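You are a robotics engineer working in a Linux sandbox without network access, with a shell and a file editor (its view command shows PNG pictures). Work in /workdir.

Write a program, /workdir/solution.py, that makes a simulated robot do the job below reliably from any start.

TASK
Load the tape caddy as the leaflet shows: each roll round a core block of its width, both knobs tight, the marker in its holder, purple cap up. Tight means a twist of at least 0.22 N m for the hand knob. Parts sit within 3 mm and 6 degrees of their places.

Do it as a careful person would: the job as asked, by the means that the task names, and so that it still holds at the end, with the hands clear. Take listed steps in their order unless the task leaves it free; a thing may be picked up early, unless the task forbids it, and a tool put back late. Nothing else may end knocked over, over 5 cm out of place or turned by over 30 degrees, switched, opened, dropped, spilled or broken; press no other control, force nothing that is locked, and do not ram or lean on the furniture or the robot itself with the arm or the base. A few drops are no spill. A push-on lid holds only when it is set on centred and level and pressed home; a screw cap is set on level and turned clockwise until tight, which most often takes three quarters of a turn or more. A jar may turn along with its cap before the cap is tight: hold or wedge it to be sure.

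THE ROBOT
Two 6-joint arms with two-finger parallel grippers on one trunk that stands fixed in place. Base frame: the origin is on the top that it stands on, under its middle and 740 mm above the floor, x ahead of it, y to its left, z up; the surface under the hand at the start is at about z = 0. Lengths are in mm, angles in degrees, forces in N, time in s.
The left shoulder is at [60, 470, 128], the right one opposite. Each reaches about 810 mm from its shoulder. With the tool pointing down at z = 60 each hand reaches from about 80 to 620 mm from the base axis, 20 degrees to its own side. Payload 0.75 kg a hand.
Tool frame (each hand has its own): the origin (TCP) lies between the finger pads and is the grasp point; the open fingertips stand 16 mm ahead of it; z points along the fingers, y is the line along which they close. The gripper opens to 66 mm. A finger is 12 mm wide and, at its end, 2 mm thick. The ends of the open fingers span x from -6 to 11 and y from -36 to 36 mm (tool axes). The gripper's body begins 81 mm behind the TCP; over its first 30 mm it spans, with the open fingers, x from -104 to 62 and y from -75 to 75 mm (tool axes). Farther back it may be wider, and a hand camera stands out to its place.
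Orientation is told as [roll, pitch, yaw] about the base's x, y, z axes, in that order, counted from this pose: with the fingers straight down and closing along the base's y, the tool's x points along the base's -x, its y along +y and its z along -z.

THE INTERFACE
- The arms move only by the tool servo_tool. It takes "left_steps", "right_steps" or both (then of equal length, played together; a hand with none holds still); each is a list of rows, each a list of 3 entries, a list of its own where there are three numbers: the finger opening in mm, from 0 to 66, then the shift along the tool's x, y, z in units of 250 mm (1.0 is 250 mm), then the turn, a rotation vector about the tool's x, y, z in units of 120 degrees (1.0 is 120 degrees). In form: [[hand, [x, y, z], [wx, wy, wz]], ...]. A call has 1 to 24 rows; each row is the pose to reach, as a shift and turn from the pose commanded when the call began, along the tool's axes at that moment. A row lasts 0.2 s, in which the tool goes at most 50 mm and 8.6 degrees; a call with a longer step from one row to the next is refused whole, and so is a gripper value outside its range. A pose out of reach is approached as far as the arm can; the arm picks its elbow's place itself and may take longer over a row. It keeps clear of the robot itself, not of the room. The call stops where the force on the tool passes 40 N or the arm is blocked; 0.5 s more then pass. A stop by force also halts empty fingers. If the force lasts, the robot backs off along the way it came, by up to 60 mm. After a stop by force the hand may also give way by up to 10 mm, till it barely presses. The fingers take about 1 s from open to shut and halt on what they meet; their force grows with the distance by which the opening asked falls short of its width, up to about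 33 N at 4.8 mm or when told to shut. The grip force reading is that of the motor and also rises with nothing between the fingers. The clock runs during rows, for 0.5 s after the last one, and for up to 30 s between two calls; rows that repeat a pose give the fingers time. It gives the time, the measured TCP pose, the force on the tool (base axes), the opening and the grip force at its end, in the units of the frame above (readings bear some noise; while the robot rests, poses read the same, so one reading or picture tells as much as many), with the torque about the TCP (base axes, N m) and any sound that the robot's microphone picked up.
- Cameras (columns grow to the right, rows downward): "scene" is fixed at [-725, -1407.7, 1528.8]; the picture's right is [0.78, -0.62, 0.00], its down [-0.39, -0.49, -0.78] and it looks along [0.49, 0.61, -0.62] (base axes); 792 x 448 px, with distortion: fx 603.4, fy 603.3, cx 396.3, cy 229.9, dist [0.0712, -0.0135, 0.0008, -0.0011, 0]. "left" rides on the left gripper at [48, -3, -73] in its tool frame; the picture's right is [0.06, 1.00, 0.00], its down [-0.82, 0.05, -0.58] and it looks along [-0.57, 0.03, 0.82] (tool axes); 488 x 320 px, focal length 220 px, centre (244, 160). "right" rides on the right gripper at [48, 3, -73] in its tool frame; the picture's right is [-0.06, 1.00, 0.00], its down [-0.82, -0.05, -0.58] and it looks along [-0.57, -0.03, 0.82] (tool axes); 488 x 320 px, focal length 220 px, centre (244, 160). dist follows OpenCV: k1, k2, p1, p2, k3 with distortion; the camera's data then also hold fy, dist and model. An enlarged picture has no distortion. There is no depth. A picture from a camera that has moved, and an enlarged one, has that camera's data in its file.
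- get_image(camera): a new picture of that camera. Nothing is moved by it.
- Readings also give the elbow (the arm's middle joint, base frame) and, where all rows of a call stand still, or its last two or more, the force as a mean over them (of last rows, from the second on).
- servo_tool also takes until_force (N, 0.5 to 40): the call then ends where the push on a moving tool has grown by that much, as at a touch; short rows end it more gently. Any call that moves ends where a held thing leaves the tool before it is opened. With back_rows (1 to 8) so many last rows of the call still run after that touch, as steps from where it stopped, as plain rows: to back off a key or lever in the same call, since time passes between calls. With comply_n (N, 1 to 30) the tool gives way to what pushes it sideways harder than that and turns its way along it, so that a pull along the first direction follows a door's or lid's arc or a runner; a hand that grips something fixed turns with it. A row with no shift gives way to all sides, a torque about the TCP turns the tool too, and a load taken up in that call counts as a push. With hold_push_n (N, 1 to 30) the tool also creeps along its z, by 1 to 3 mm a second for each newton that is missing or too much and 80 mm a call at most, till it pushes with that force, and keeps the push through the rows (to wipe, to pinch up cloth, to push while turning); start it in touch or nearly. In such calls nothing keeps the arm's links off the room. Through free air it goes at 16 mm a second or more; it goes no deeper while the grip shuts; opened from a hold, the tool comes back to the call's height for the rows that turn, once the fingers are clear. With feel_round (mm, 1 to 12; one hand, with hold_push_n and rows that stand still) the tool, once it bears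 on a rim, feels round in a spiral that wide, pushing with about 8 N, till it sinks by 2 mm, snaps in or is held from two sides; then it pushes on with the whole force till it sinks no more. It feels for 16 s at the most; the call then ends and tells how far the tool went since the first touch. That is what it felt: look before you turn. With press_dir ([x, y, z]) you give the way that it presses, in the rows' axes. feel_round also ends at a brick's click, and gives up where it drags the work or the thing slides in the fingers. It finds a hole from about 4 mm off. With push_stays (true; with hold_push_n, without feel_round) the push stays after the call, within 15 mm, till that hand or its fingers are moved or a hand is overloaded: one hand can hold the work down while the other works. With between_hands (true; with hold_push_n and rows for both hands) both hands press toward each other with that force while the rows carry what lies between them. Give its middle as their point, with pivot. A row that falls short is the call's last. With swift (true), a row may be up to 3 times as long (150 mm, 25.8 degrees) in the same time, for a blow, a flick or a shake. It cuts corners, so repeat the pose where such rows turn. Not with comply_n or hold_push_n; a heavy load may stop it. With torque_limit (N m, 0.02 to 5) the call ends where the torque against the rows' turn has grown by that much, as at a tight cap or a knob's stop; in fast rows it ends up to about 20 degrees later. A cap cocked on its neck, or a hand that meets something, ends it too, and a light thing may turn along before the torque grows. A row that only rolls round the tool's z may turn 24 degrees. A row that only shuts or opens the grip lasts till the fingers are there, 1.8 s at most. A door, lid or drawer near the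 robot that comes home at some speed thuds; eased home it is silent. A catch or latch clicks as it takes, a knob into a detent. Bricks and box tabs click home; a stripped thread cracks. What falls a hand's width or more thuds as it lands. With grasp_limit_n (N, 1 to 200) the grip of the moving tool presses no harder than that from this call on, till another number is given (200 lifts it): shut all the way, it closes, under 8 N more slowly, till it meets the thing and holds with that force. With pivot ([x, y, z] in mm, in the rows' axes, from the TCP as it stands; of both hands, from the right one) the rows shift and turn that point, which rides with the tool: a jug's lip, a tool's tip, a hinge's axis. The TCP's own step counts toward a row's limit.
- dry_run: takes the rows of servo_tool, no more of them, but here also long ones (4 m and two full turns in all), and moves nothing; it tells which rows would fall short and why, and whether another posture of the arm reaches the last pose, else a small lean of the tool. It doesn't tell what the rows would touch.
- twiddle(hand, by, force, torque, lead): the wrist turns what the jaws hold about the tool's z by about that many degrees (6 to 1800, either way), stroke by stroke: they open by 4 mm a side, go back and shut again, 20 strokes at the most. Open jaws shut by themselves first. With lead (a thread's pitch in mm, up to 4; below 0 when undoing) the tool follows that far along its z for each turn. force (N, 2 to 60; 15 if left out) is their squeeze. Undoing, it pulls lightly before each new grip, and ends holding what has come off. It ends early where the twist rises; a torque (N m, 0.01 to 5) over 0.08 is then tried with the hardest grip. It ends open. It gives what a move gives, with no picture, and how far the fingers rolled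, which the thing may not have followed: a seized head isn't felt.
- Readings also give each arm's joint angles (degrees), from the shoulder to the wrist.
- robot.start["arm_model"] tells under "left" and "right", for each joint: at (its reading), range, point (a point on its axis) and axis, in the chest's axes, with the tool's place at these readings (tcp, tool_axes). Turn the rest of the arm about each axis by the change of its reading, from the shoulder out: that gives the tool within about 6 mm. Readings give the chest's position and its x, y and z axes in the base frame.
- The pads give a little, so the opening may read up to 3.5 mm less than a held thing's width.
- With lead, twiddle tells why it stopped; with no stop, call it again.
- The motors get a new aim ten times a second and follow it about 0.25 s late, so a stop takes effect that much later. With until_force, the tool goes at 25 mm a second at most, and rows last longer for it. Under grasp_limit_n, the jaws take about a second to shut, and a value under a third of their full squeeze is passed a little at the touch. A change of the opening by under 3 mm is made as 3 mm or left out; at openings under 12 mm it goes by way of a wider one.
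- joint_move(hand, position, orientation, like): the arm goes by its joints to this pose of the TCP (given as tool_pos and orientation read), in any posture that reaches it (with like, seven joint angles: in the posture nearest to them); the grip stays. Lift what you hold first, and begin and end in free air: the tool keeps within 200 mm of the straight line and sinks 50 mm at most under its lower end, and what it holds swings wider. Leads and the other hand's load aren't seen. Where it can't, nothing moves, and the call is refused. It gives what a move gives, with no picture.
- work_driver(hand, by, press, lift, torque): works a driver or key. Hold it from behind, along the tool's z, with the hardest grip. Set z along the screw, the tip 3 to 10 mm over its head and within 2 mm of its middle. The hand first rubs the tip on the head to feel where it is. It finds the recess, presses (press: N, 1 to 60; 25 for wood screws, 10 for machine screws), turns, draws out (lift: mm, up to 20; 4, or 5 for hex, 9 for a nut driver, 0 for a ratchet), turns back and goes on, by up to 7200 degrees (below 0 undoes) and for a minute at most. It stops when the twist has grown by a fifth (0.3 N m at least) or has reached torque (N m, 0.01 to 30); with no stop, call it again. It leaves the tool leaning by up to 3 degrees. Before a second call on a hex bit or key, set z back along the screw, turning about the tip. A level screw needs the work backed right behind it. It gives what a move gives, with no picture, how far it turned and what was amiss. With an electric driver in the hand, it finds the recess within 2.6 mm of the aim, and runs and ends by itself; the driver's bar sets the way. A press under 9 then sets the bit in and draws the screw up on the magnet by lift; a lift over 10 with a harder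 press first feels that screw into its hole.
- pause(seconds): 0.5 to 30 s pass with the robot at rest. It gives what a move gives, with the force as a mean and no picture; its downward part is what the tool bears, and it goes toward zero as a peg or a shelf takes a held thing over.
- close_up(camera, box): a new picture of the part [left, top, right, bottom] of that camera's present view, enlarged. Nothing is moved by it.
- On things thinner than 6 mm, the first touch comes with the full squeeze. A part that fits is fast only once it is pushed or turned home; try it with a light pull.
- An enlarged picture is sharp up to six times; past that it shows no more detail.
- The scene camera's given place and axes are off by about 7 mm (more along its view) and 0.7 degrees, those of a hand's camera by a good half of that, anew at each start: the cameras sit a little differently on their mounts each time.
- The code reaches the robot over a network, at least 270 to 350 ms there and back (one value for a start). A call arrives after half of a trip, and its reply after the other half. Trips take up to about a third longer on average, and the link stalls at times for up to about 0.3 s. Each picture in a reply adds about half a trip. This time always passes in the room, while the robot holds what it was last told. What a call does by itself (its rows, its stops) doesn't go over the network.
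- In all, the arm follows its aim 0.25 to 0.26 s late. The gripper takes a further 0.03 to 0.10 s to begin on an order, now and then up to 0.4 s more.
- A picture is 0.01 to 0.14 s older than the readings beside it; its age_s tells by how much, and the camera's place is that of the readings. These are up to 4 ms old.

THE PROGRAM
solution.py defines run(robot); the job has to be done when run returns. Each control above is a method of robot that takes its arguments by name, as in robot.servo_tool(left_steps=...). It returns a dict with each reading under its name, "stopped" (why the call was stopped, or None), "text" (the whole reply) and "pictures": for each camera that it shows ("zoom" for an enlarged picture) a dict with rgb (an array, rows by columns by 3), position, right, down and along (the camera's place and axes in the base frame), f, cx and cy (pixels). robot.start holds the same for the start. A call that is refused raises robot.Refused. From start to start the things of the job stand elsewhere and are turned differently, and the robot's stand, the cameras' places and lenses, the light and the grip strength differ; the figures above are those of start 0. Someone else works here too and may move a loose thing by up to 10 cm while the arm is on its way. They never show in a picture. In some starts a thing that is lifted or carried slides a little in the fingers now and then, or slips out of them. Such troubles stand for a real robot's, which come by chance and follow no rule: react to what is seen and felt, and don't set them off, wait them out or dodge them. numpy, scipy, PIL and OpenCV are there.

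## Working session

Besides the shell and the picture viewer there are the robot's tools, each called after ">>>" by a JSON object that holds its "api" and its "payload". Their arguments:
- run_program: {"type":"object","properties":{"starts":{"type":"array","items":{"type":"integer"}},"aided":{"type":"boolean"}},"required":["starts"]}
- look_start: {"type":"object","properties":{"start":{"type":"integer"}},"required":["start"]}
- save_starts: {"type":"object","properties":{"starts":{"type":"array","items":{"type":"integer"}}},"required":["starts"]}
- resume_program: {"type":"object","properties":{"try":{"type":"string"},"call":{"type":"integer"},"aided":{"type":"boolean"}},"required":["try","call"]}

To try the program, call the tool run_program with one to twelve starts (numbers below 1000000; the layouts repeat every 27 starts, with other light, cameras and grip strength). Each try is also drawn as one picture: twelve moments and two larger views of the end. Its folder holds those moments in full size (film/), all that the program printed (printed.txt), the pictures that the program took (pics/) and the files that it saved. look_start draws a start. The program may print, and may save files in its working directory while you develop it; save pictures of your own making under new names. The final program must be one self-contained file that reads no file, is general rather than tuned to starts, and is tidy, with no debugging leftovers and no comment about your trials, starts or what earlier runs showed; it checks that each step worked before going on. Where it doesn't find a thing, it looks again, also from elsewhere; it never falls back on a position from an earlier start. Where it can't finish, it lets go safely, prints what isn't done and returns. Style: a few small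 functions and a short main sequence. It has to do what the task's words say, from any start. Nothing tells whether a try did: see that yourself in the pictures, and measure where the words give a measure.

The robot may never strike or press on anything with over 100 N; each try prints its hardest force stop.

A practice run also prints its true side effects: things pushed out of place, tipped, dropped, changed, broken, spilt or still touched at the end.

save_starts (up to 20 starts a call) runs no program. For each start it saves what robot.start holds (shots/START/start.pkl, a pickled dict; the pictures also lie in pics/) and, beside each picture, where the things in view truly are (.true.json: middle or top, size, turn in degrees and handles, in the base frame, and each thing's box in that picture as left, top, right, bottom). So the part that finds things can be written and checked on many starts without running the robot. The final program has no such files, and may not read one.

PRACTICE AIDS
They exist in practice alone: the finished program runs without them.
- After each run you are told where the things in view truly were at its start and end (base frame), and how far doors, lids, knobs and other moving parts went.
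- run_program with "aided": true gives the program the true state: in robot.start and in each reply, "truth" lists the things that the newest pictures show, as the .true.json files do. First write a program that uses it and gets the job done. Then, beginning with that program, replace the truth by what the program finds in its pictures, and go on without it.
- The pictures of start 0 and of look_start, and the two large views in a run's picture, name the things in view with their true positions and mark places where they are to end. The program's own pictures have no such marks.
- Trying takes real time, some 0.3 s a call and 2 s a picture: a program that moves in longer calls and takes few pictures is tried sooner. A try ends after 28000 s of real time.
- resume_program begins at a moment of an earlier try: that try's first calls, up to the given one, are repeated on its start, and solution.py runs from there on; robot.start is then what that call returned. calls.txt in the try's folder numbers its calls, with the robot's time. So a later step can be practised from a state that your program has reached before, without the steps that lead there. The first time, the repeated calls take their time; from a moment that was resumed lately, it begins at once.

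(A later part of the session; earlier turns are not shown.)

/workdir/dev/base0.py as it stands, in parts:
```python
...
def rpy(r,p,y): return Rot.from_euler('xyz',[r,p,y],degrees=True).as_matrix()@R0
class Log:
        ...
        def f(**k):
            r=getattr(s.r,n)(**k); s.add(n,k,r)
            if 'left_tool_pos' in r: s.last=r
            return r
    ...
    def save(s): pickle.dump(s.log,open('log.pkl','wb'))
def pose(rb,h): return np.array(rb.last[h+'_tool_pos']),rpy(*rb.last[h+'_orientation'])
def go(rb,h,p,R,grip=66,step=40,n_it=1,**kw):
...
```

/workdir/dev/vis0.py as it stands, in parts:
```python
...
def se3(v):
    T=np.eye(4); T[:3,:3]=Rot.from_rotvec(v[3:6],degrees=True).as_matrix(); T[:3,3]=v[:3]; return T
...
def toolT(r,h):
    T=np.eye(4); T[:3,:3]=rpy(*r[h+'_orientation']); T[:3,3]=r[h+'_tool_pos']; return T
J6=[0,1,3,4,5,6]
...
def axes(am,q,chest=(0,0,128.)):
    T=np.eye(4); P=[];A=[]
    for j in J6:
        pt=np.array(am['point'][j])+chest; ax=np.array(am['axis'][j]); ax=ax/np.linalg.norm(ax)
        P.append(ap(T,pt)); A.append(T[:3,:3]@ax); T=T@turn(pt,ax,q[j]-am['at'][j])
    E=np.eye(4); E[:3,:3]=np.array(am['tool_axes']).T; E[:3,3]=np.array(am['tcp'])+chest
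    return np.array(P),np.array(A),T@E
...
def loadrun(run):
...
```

View /workdir/tmp/m.png

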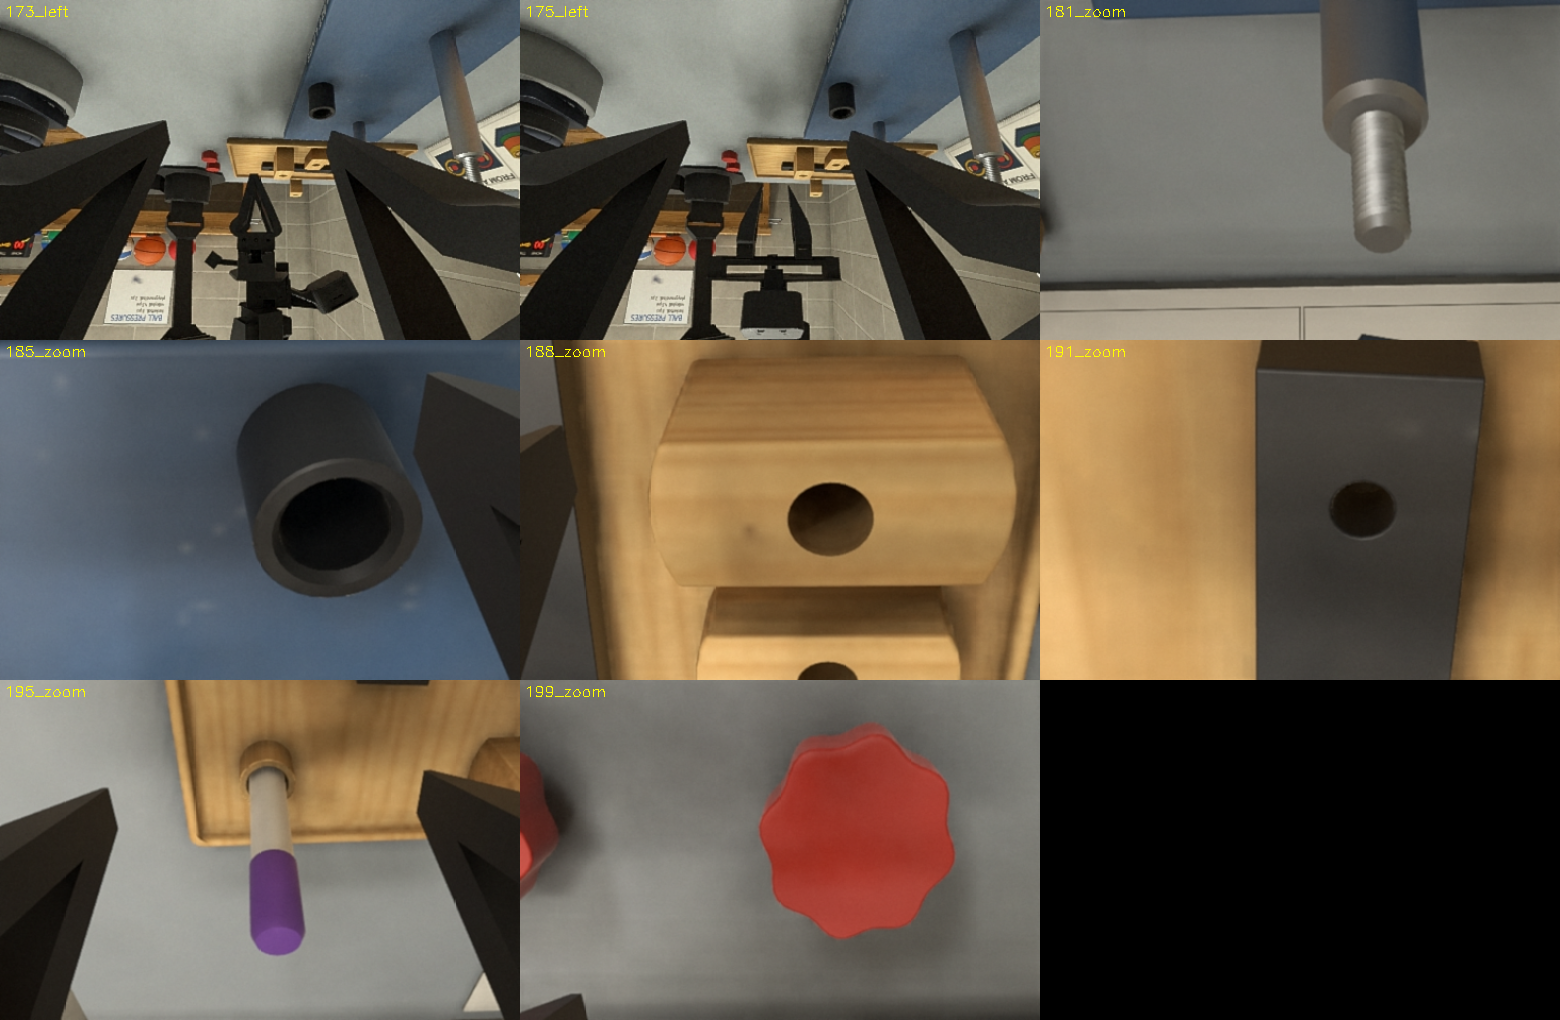

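```bash
cd /workdir; cat > dev/a5.py <<'EOF'
import sys; sys.path.insert(0,'dev')
from vis0 import *
np.set_printoptions(precision=2,suppress=True,linewidth=190)
def lg(T): return np.r_[T[:3,3],Rot.from_matrix(T[:3,:3]).as_rotvec(degrees=True)]
def jac(P,A,p): return np.vstack([np.cross(A,p-P).T*np.pi/180,A.T])
def diff(A,B): return np.r_[A[:3,3]-B[:3,3],Rot.from_matrix(A[:3,:3]@B[:3,:3].T).as_rotvec(degrees=True)]
run,h=sys.argv[1:3]; lo,hi=map(int,sys.argv[3:5])
log=pickle.load(open(run+'/log.pkl','rb')); am=log[0][2]['arm_model'][h]
C=toolT(log[0][2],h); qp=np.array(log[0][2][h+'_joint angles'])[J6]; k=0
for n,kw,r in log[1:]:
    if n=='servo_tool' and h+'_steps' in kw:
        row=kw[h+'_steps'][-1]; C=C@se3(np.r_[np.array(row[1])*250,np.array(row[2])*120])
        q=np.array(r[h+'_joint angles']); P,A,E=axes(am,q); M=toolT(r,h); J=jac(P,A,M[:3,3])
        e=np.linalg.solve(J,diff(C,M)); tau=(J*180/np.pi*np.r_[[1e-3]*3,[np.pi/180]*3][:,None]).T@np.r_[r[h+'_ft_force'],r[h+'_ft_torque']]
        if lo<=k<hi: print(k,'dq',(q[J6]-qp).round(1),'lag',e,'tau',tau)
        qp=q[J6];k+=1
EOF
python3 dev/a5.py runs/006_start0 right 0 16;  python3 dev/a5.py runs/006_start0 right 62 76; python3 dev/a5.py runs/005_start4 left 0 19
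```

```text
0 dq [ 10.2  25.  -34.3  -0.4   8.5 -79.2] lag [-0.08  0.41 -0.42  0.36  0.05 -0.42] tau [-0.09  0.34  2.37 -0.04  2.12  0.01]
1 dq [ 0.   0.5 -0.6  0.4  0.  -0.7] lag [-0.12  0.26 -0.11  0.36 -0.11 -0.16] tau [0.07 0.6  1.29 0.03 0.94 0.03]
2 dq [-0.1  0.   0.7  0.  -0.2 -0.2] lag [-0.26 -0.45  0.42  0.4  -0.29 -0.1 ] tau [-0.53 -0.67 -1.53 -0.19 -1.05 -0.  ]
3 dq [-0.2  0.   0.9  0.  -0.4 -0.2] lag [-0.26 -1.14  0.64  0.35 -0.39 -0.11] tau [-0.07 -0.59 -2.36 -0.   -1.92 -0.01]
4 dq [-0.3 -0.3  1.1  0.  -0.5 -0.3] lag [-0.23 -1.54  0.61  0.39 -0.31 -0.19] tau [ 0.26 -0.45 -2.65  0.13 -2.26 -0.03]
5 dq [-0.1 -0.8  1.5  0.  -0.7 -0.1] lag [-0.32 -1.41  0.28  0.39 -0.11 -0.28] tau [ 0.09 -0.99 -2.94  0.03 -2.2  -0.01]
6 dq [ 0.   0.  -0.3  0.   0.2  0. ] lag [-0.09 -0.66 -0.54  0.34  0.18 -0.05] tau [-0.21  1.26  1.1  -0.07  0.25 -0.02]
7 dq [ 0.1  0.  -1.3  0.   0.5  0. ] lag [ 0.04  0.03 -0.43  0.34  0.16  0.19] tau [-0.02  1.54  2.29  0.04  1.26 -0.01]
8 dq [ 0.2  0.3 -1.1  0.   0.4  0.2] lag [ 0.08  0.32 -0.5   0.36  0.22  0.24] tau [ 0.02  0.27  2.11  0.01  1.89 -0.05]
9 dq [ 0.3  0.8 -1.4  0.   0.7  0.3] lag [-0.03  0.2  -0.08  0.36 -0.08  0.23] tau [-0.41  1.16  2.84 -0.09  2.15 -0.03]
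10 dq [ 0.2  0.8 -1.4  0.   0.5  0.2] lag [-0.06  0.1  -0.02  0.36 -0.05  0.2 ] tau [ 0.19  0.64  2.19  0.08  1.81 -0.04]
11 dq [ 0.2  0.8 -1.4  0.   0.6  0.1] lag [ 0.04  0.11 -0.06  0.36 -0.02  0.31] tau [ 0.09  1.07  2.46  0.07  1.89 -0.01]
12 dq [ 0.   0.1  0.7  0.  -0.3  0. ] lag [-0.18 -0.76  0.78  0.32 -0.41  0.07] tau [-0.26 -1.09 -2.05 -0.08 -1.41 -0.02]
13 dq [-0.2  0.   0.8  0.  -0.3 -0.1] lag [-0.21 -1.52  1.23  0.35 -0.59 -0.06] tau [ 0.52 -0.65 -2.56  0.24 -2.19  0.02]
14 dq [ 0.  -0.3  1.2  0.  -0.5  0. ] lag [ 0.06 -1.71  0.82  0.39 -0.36  0.21] tau [ 0.03 -1.01 -3.06  0.02 -2.45  0.01]
15 dq [ 0.2 -0.6  1.   0.  -0.4  0.2] lag [ 0.05 -1.76  0.94  0.37 -0.57  0.3 ] tau [ 0.03 -0.61 -2.77 -0.02 -2.38 -0.03]
62 dq [0.  0.1 0.  0.  0.  1. ] lag [ 0.07  0.15 -0.1   0.14 -0.06  0.09] tau [-0.14  0.5   1.19 -0.03  0.93  0.01]
63 dq [0.  0.  0.  0.  0.  0.9] lag [ 0.07  0.15 -0.11  0.14 -0.05  0.19] tau [-0.45  0.38  1.07 -0.2   0.87 -0.01]
64 dq [0.  0.  0.  0.  0.  0.9] lag [ 0.07  0.16 -0.12  0.14 -0.05  0.19] tau [-0.24  0.26  0.95 -0.07  0.85 -0.06]
65 dq [0.  0.  0.  0.  0.  1.1] lag [ 0.07  0.16 -0.12  0.14 -0.04  0.19] tau [ 0.18  0.77  1.35  0.07  0.92 -0.02]
66 dq [ 0.   0.   0.   0.   0.  -0.7] lag [ 0.07  0.16 -0.12  0.14 -0.05 -0.11] tau [0.32 0.83 1.51 0.12 1.06 0.01]
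67 dq [ 0.  0.  0.  0.  0. -1.] lag [ 0.07  0.16 -0.11  0.14 -0.05 -0.11] tau [-0.07  0.56  1.14 -0.01  0.84  0.03]
68 dq [ 0.   0.   0.   0.   0.  -0.9] lag [ 0.07  0.15 -0.1   0.14 -0.06 -0.21] tau [-0.1   0.16  1.18 -0.02  1.13 -0.02]
69 dq [ 0.1  0.1 -0.2  0.   0.  -1. ] lag [-0.02 -0.04  0.21  0.14 -0.18 -0.3 ] tau [ 0.03 -0.34  0.37  0.01  0.6   0.01]
70 dq [ 0.  0.  0.  0.  0. -1.] lag [ 0.    0.03  0.08  0.08 -0.05 -0.18] tau [-0.42 -0.13  0.77 -0.13  0.84  0.  ]
71 dq [ 0.  0.  0.  0.  0. -1.] lag [ 0.    0.03  0.09  0.08 -0.06 -0.18] tau [-0.06 -0.06  0.88  0.    0.96  0.01]
72 dq [0.  0.  0.  0.  0.  0.8] lag [ 0.    0.03  0.08  0.08 -0.06  0.02] tau [0.15 0.46 1.04 0.04 0.79 0.02]
73 dq [0.  0.  0.  0.  0.  0.8] lag [-0.02 -0.03  0.13  0.14 -0.11  0.2 ] tau [-0.08 -1.19 -1.5  -0.02 -0.74 -0.  ]
74 dq [ 13.4 -14.6  38.3  -0.4 -22.9 103.9] lag [ 0.08 -0.96 -0.15  0.32  0.26  0.3 ] tau [ 0.26  0.37 -1.98  0.07 -1.52 -0.02]
75 dq [  0.1  -0.8   0.1   0.1   0.4 -89.6] lag [-0.07 -1.16 -0.18  0.49  0.13 -0.18] tau [ 0.29  0.58 -0.54  0.11 -0.8   0.  ]
0 dq [-23.8 -40.7  41.    0.3  -1.4 -23.3] lag [ 0.13 -0.13 -0.1  -0.3   0.51 -0.02] tau [ 0.15  0.17 -1.47  0.04 -1.21 -0.01]
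1 dq [ 6.9 -0.9 10.2 -0.1 -8.7  6.8] lag [ 0.66  0.03 -0.06 -0.44  0.1   0.66] tau [ 0.02  0.14 -1.38  0.04 -0.85  0.  ]
2 dq [ -9.   15.7 -11.   -0.1  -4.8  -9.1] lag [ 0.4   0.52 -0.51 -0.63 -0.13  0.45] tau [-0.27  0.05  1.15 -0.13  0.9   0.02]
3 dq [ -8.2  10.2 -12.7  -0.1   1.9  21.6] lag [ 0.34  0.84 -1.5  -0.64  0.96  0.68] tau [-0.36  0.73  2.35 -0.15  1.26  0.  ]
4 dq [  8.2   7.1  -5.1   0.   -1.2 -66. ] lag [ 0.45  0.47 -0.47 -0.79  0.01  0.31] tau [-0.5   0.72  1.91 -0.19  0.99  0.03]
5 dq [ -5.  -24.3  32.2  -0.2  -8.2 128.9] lag [ 0.   -0.16 -0.19 -0.65  0.11  0.54] tau [-0.16  0.04 -1.5  -0.07 -0.93 -0.01]
6 dq [ 17.2   7.2  -4.9  -0.2  -2.7 -71.8] lag [ 0.11  0.63 -0.77 -0.29  0.43  0.28] tau [0.07 0.4  1.84 0.04 0.98 0.02]
7 dq [ -7.2  15.4 -15.1   0.3   0.   -7.7] lag [-0.25  0.45 -0.33 -0.32  0.12 -0.07] tau [ 0.23  0.17  1.93  0.07  1.19 -0.02]
8 dq [ 14.9 -13.8   8.2   0.    6.1  60. ] lag [ 0.16 -0.6   0.35 -0.16  0.06  0.28] tau [-0.08 -0.07 -2.   -0.07 -1.46  0.01]
9 dq [  -3.8   14.1  -24.1    0.     9.1 -138.7] lag [ 0.04  0.43 -0.74 -0.23  0.46  0.03] tau [-0.01  0.32  1.54  0.1   1.04  0.04]
10 dq [  5.9  15.4 -28.2  -0.3  13.2   5.6] lag [-0.09 -0.35  0.91  0.01 -0.33  0.01] tau [-0.35  1.52  2.67 -0.08  1.83 -0.04]
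11 dq [-0.9  3.6 -0.1  0.  -3.2 -0.7] lag [-0.24 -0.21  0.82  0.28 -0.55 -0.29] tau [0.26 0.71 1.9  0.18 1.64 0.02]
12 dq [-0.3  0.1 -0.2  0.7 -0.3 29.2] lag [-0.13 -0.11  0.67 -0.16 -0.38  0.24] tau [-0.13 -1.05 -1.4  -0.03 -0.78  0.  ]
13 dq [  0.    0.1  -0.1  -0.6   0.3 -59.1] lag [ 0.01 -0.14  0.69 -0.03 -0.62 -0.09] tau [0.27 0.61 1.61 0.08 1.34 0.  ]
14 dq [  0.    0.    0.2   0.2  -0.3 119.5] lag [ 0.13 -0.15  0.56 -0.03 -0.48  0.12] tau [-0.31  0.23  0.48 -0.05  0.34  0.01]
15 dq [ 7.2 -4.   6.7 -0.1 -1.7  6.9] lag [-0.22 -2.04  1.75  0.03 -0.94  0.19] tau [ 0.04 -0.7  -2.95  0.03 -2.44 -0.05]
16 dq [ -0.5  -2.7   2.5   0.1  -1.1 -44.8] lag [-0.06 -1.19  0.33 -0.03 -0.15 -0.06] tau [ 0.33 -0.21 -2.54  0.13 -2.21  0.05]
17 dq [ 1.7  5.   0.5  0.  -6.5 46.4] lag [ 0.29  0.37  0.23 -0.02 -0.39  0.3 ] tau [-0.33  0.26  1.45 -0.15  1.32 -0.04]
18 dq [10.2 -0.1 -7.7 -0.3  9.2  9.9] lag [-0.24  0.49 -1.04  0.42  0.59  0.04] tau [-0.23  0.87  2.02 -0.05  1.51 -0.01]
```

```bash
cd /workdir; cat >> dev/base0.py <<'EOF'
J6=[0,1,3,4,5,6]
def jac(rb,h):
    am=rb.start['arm_model'][h]; q=rb.last[h+'_joint angles']; R=np.eye(3); t=np.zeros(3); P=[];A=[]
    for j in J6:
        pt=np.array(am['point'][j])+[0,0,128]; ax=np.array(am['axis'][j]); P.append(R@pt+t); A.append(R@ax)
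        r=Rot.from_rotvec(ax*(q[j]-am['at'][j]),degrees=True).as_matrix(); t=t+R@(pt-r@pt); R=R@r
    A=np.array(A); return np.vstack([np.cross(A,np.array(rb.last[h+'_tool_pos'])-P).T*np.pi/180,A.T])
def rows(rb,h,ds,grip=66,**kw):
    R=pose(rb,h)[1]
    return rb.servo_tool(**{h+'_steps':[[grip,list(R.T@d[:3]/250),list(R.T@d[3:]/120)] for d in map(np.array,ds)]},**kw)
def err(rb,h,p,R):
    p0,Rm=pose(rb,h); return np.r_[np.array(p)-p0,Rot.from_matrix(R@Rm.T).as_rotvec(degrees=True)]
EOF
cat > dev/e4.py <<'EOF'
def run(robot):
    rb=Log(robot); np.set_printoptions(precision=1,suppress=True,linewidth=170); f=open('out.txt','w')
    try:
        go(rb,'left',[300,330,280],rpy(0,0,0)); h='right'
        for p,yaw in (([400,-75,190],90),([330,-235,110],90),([160,-280,70],0),([230,0,70],30)):
          R=rpy(0,0,yaw)
          for mode in ('same','dither'):
            go(rb,h,np.array(p)+[0,0,40],R); go(rb,h,p,R)
            for it in range(4):
                e=err(rb,h,p,R); print(p,mode,it,e,file=f); J=jac(rb,h)
                dn=np.linalg.solve(J,[0,0,-1,0,0,0]); s=np.where(np.abs(dn)>.01,np.sign(dn),1)
                if mode=='same':
                    b=-J@(s*[.7,2.5,2,1.2,1.5,1]); rows(rb,h,[e+b,e+b,e+b*.6,e+b*.3,e,e])
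                else:
                    b=J@([.5,1.6,-1.6,.8,1,.7]); rows(rb,h,[e+b*a for a in(1,1,-.85,-.85,.7,.7,-.58,-.58,.46,.46,-.35,-.35,.25,.25,-.15,-.15,0,0)])
            print('   fin',err(rb,h,p,R),'dn',dn*10,'b',b,file=f)
            for k in range(3):
                rows(rb,h,[[0,0,-z,0,0,0] for z in(3,6,9,12,12)]); print('      down',err(rb,h,p,R),file=f)
            go(rb,h,np.array(p)+[0,0,100],R)
          go(rb,h,[300,-200,230],R)
        go(rb,'right',[380,-80,200],rpy(0,0,90))
        for k in range(4): rb.get_image(camera=h)
        rb.pause(seconds=3)
        for k in range(4): rb.get_image(camera=h)
    finally: rb.save(); f.close()
EOF
cat dev/base0.py dev/e4.py > solution.py
```

```text
(no output)
```

>>> {"api": "run_program", "payload": {"starts": [0]}}

```text
start 0: the program ran to its end; ended at 206 s after 95 calls; force stops 0; side effects: none; picture: runs/007_start0/film.png
truly, at the start (base frame, mm): caddy base middle [378.0, 0.0, 72.0], turned -90.0 degrees; thick core block middle [382.0, -480.0, 25.0], turned 97.0 degrees; blue court tape middle [263.0, 240.0, 31.0], turned -90.0 degrees; thin core block middle [446.0, -235.0, 19.0], turned -90.0 degrees; green court tape middle [320.0, 360.0, 19.0], turned -90.0 degrees; thick core block middle [310.0, -235.0, 31.0], turned -90.0 degrees; red court tape middle [453.0, 360.0, 31.0], turned -90.0 degrees; thick core block middle [514.0, -235.0, 31.0], turned -90.0 degrees; orange court tape middle [493.0, 240.0, 31.0], turned -90.0 degrees; thin core block middle [378.0, -235.0, 19.0], turned -90.0 degrees; yellow court tape middle [378.0, 240.0, 19.0], turned -90.0 degrees; carrying yoke middle [366.0, -318.0, 13.0], turned -4.0 degrees; chalk marker middle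 [508.0, -380.0, 65.0], turned -90.0 degrees; hand knob middle [155.0, -257.0, 11.0], turned 79.0 degrees; parts tray middle [378.0, -300.0, 13.0], turned -90.0 degrees; parts tray middle [378.0, 300.0, 8.0], turned -90.0 degrees
truly, at the end (base frame, mm): caddy base middle [378.0, 0.0, 72.0], turned -90.0 degrees; thick core block middle [382.0, -480.0, 25.0], turned 97.0 degrees; blue court tape middle [263.0, 240.0, 31.0], turned -90.0 degrees; thin core block middle [446.0, -235.0, 19.0], turned -90.0 degrees; green court tape middle [320.0, 360.0, 19.0], turned -90.0 degrees; thick core block middle [310.0, -235.0, 31.0], turned -90.0 degrees; red court tape middle [453.0, 360.0, 31.0], turned -90.0 degrees; thick core block middle [514.0, -235.0, 31.0], turned -90.0 degrees; orange court tape middle [493.0, 240.0, 31.0], turned -90.0 degrees; thin core block middle [378.0, -235.0, 19.0], turned -90.0 degrees; yellow court tape middle [378.0, 240.0, 19.0], turned -90.0 degrees; carrying yoke middle [366.0, -318.0, 13.0], turned -4.0 degrees; chalk marker middle [508.0, -380.0, 65.0], turned -90.0 degrees; hand knob middle [155.0, -258.0, 11.0], turned 78.0 degrees; parts tray middle [378.0, 300.0, 8.0], turned -90.0 degrees; parts tray middle [378.0, -300.0, 13.0], turned -90.0 degrees
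```

```bash
cd /workdir; cat runs/007_start0/out.txt; python3 - <<'EOF'
import sys; sys.path.insert(0,'dev')
from vis0 import *
np.set_printoptions(precision=2,suppress=True,linewidth=190)
log,pics=loadrun('runs/007_start0')
g=[cv2.GaussianBlur(cv2.cvtColor(p['rgb'],cv2.COLOR_RGB2GRAY),(0,0),.8) for p in pics]
pts=np.float32([[[285,141]],[[240,235]]])
for k,p in enumerate(pics): print(p['read']['t'],p['position'],p['along'],(cv2.calcOpticalFlowPyrLK(g[0],g[k],pts,None,winSize=(21,21),maxLevel=2)[0]-pts).ravel())
EOF
```

```text
[400, -75, 190] same 0 [-1.7 -1.4 13.6  1.3 -0.7  0. ]
[400, -75, 190] same 1 [-0.5 -0.4 -1.2 -0.1  0.1 -0.4]
[400, -75, 190] same 2 [ 0.6 -0.5  0.6  0.  -0.4 -0.4]
[400, -75, 190] same 3 [-0.9  1.   0.6  0.   0.3  0.2]
   fin [ 0.7  0.2 -0.7  0.1 -0.   0.3] dn [ 0.  -0.6  3.1  0.  -2.4  0. ] b [  9.6  -4.9 -12.4  -2.3   0.4   0.1]
      down [ 0.2 -0.7 11.7  0.1 -0.   0.3]
      down [ 0.8  0.  22.9  0.1 -0.   0.3]
      down [ 0.8 -0.1 35.4  0.1 -0.   0.3]
[400, -75, 190] dither 0 [-1.  -0.3  1.1  0.2  0.  -0.3]
[400, -75, 190] dither 1 [ 0.3  2.1 -2.5 -0.1  0.2  0. ]
[400, -75, 190] dither 2 [ 0.4 -0.4 -3.6 -0.4  0.1 -0.2]
[400, -75, 190] dither 3 [-0.1  0.6 -0.4  0.2  0.1  0.4]
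   fin [-0.4 -1.   4.   0.1 -0.4  0.1] dn [ 0.  -0.7  3.2  0.  -2.5  0. ] b [-4.1  6.5 -6.3 -0.2  1.2 -0.1]
      down [-0.9 -1.9 18.2  0.4 -0.6  0. ]
      down [-1.3 -2.4 30.3  0.4 -0.6  0. ]
      down [-1.  -2.1 41.   0.3 -0.5  0. ]
[330, -235, 110] same 0 [-0.1  0.  -1.  -0.1 -0.2  0.2]
[330, -235, 110] same 1 [-0.6 -0.4  2.1  0.2  0.3 -0.2]
[330, -235, 110] same 2 [-0.3 -0.7 -0.6 -0.3 -0.  -0.1]
[330, -235, 110] same 3 [ 0.5  1.4 -0.7 -0.1  0.  -0. ]
   fin [-0.3 -1.1  1.6  0.4 -0.  -0. ] dn [-0.   0.7  1.1  0.  -1.9 -0. ] b [10.3 -2.  25.3  1.1 -3.   0.8]
      down [ 0.  -1.1 13.2  0.4 -0.  -0. ]
      down [ 0.  -1.3 25.5  0.4 -0.1  0. ]
      down [-0.6 -1.9 36.1  0.4 -0.1  0. ]
[330, -235, 110] dither 0 [-1.4 -0.1 -3.5 -0.5  0.3  0.1]
[330, -235, 110] dither 1 [ 0.4  0.8  6.9  0.7 -0.7 -0.1]
[330, -235, 110] dither 2 [-0.1 -0.4  0.6  0.2 -0.1  0. ]
[330, -235, 110] dither 3 [ 0.8  0.5 -0.7 -0.2  0.1 -0.1]
   fin [-0.8 -0.4  0.2 -0.1  0.2  0.1] dn [-0.   0.7  1.1  0.  -1.9 -0. ] b [-0.1  7.4 -2.2 -0.1  1.2 -0.5]
      down [-2.1 -1.6  5.5 -0.7  0.9  0.1]
      down [-1.4 -2.1 16.9 -0.7  0.8  0.1]
      down [-1.6 -2.4 30.  -0.7  0.8  0.1]
[160, -280, 70] same 0 [-1.3 -0.9 -1.8 -0.8  0.5 -0.3]
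[160, -280, 70] same 1 [-0.9  0.  -1.  -0.1  0.1  0.1]
[160, -280, 70] same 2 [ 0.  -0.2  0.1  0.4  0.   0. ]
[160, -280, 70] same 3 [-0.2  0.4  0.5 -0.3 -0.3 -0.2]
   fin [1.4 0.2 1.4 0.2 0.1 0.2] dn [-0.   1.3  1.1  0.  -2.5 -0. ] b [10.1  5.9 18.1  2.2 -2.3  1. ]
      down [ 1.4 -0.5 11.5  0.3  0.1  0.1]
      down [ 1.3 -1.  23.1  0.3 -0.   0.1]
      down [ 1.  -5.8 31.5 -1.   0.4 -0.2]
[160, -280, 70] dither 0 [ 0.9 -0.9 -0.5 -0.2 -0.2  0.1]
[160, -280, 70] dither 1 [ 0.4  2.   3.9  0.5 -0.2 -0. ]
[160, -280, 70] dither 2 [-0.3 -0.6 -0.6 -0.1 -0.1  0.3]
[160, -280, 70] dither 3 [ 0.1  0.   0.7  0.1  0.  -0.4]
   fin [0.3 0.7 0.3 0.  0.1 0.1] dn [-0.   1.3  1.1  0.  -2.5 -0. ] b [-1.4  6.4  1.  -0.6  1.1 -0.6]
      down [-0.3 -1.4  8.4 -0.6  0.4  0.2]
      down [-0.5 -2.1 20.2 -0.7  0.4  0.2]
      down [-1.  -2.9 31.3 -0.9  0.6  0.1]
[230, 0, 70] same 0 [-1.2 -4.4 -4.2 -0.4  0.3  0.1]
[230, 0, 70] same 1 [-0.9 -1.1  0.8 -0.1 -0.   0.1]
[230, 0, 70] same 2 [ 0.8 -0.7 -0.8 -0.1 -0.1 -0.4]
[230, 0, 70] same 3 [0.4 1.9 0.8 0.2 0.1 0.2]
   fin [-1.2 -1.8 -1.  -0.1  0.2  0.2] dn [ 0.   0.6  1.  -0.  -1.6  0. ] b [11.9  3.3 31.8  2.4 -2.1  0.6]
      down [-0.4 -1.4 11.2 -0.   0.1  0.2]
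      down [-0.6 -1.8 23.6 -0.   0.1  0.2]
      down [-0.3 -1.2 36.  -0.   0.1  0.2]
[230, 0, 70] dither 0 [  0.7  -2.9 -12.2  -1.5   0.3  -0.1]
[230, 0, 70] dither 1 [-0.6  0.9 11.3  1.1 -0.5 -0.2]
[230, 0, 70] dither 2 [-0.3  0.8  1.  -0.   0.1  0.1]
[230, 0, 70] dither 3 [-0.8  0.5 -1.4  0.1  0.   0.2]
   fin [ 1.6 -0.3 -0.2 -0.1 -0.2 -0.3] dn [-0.   0.6  1.   0.  -1.6 -0. ] b [-5.7  4.9 -5.9 -0.7  1.1 -0.4]
      down [ 0.9 -1.9  4.3 -0.9  0.2 -0.3]
      down [ 0.5 -3.  14.6 -1.   0.2 -0.3]
      down [ 0.5 -3.  25.4 -1.2  0.2 -0.3]
199.0 [ 371.8 -132.   277.1] [ 0.04  0.58 -0.81] [0. 0. 0. 0.]
199.0 [ 371.8 -132.   277.1] [ 0.04  0.58 -0.81] [-0.14  0.1   0.01  0.07]
199.0 [ 371.8 -132.   277.1] [ 0.04  0.58 -0.81] [ 0.1  -0.08 -0.02 -0.05]
199.0 [ 371.8 -132.   277.1] [ 0.04  0.58 -0.81] [-0.21  0.16  0.01  0.15]
204.5 [ 371.8 -132.   277.1] [ 0.04  0.58 -0.81] [ 0.06 -0.05 -0.02 -0.05]
204.5 [ 371.8 -132.   277.1] [ 0.04  0.58 -0.81] [-0.16  0.12  0.02  0.1 ]
204.5 [ 371.8 -132.   277.1] [ 0.04  0.58 -0.81] [-0.2   0.13  0.03  0.1 ]
204.5 [ 371.8 -132.   277.1] [ 0.04  0.58 -0.81] [-0.03  0.02  0.    0.01]
```

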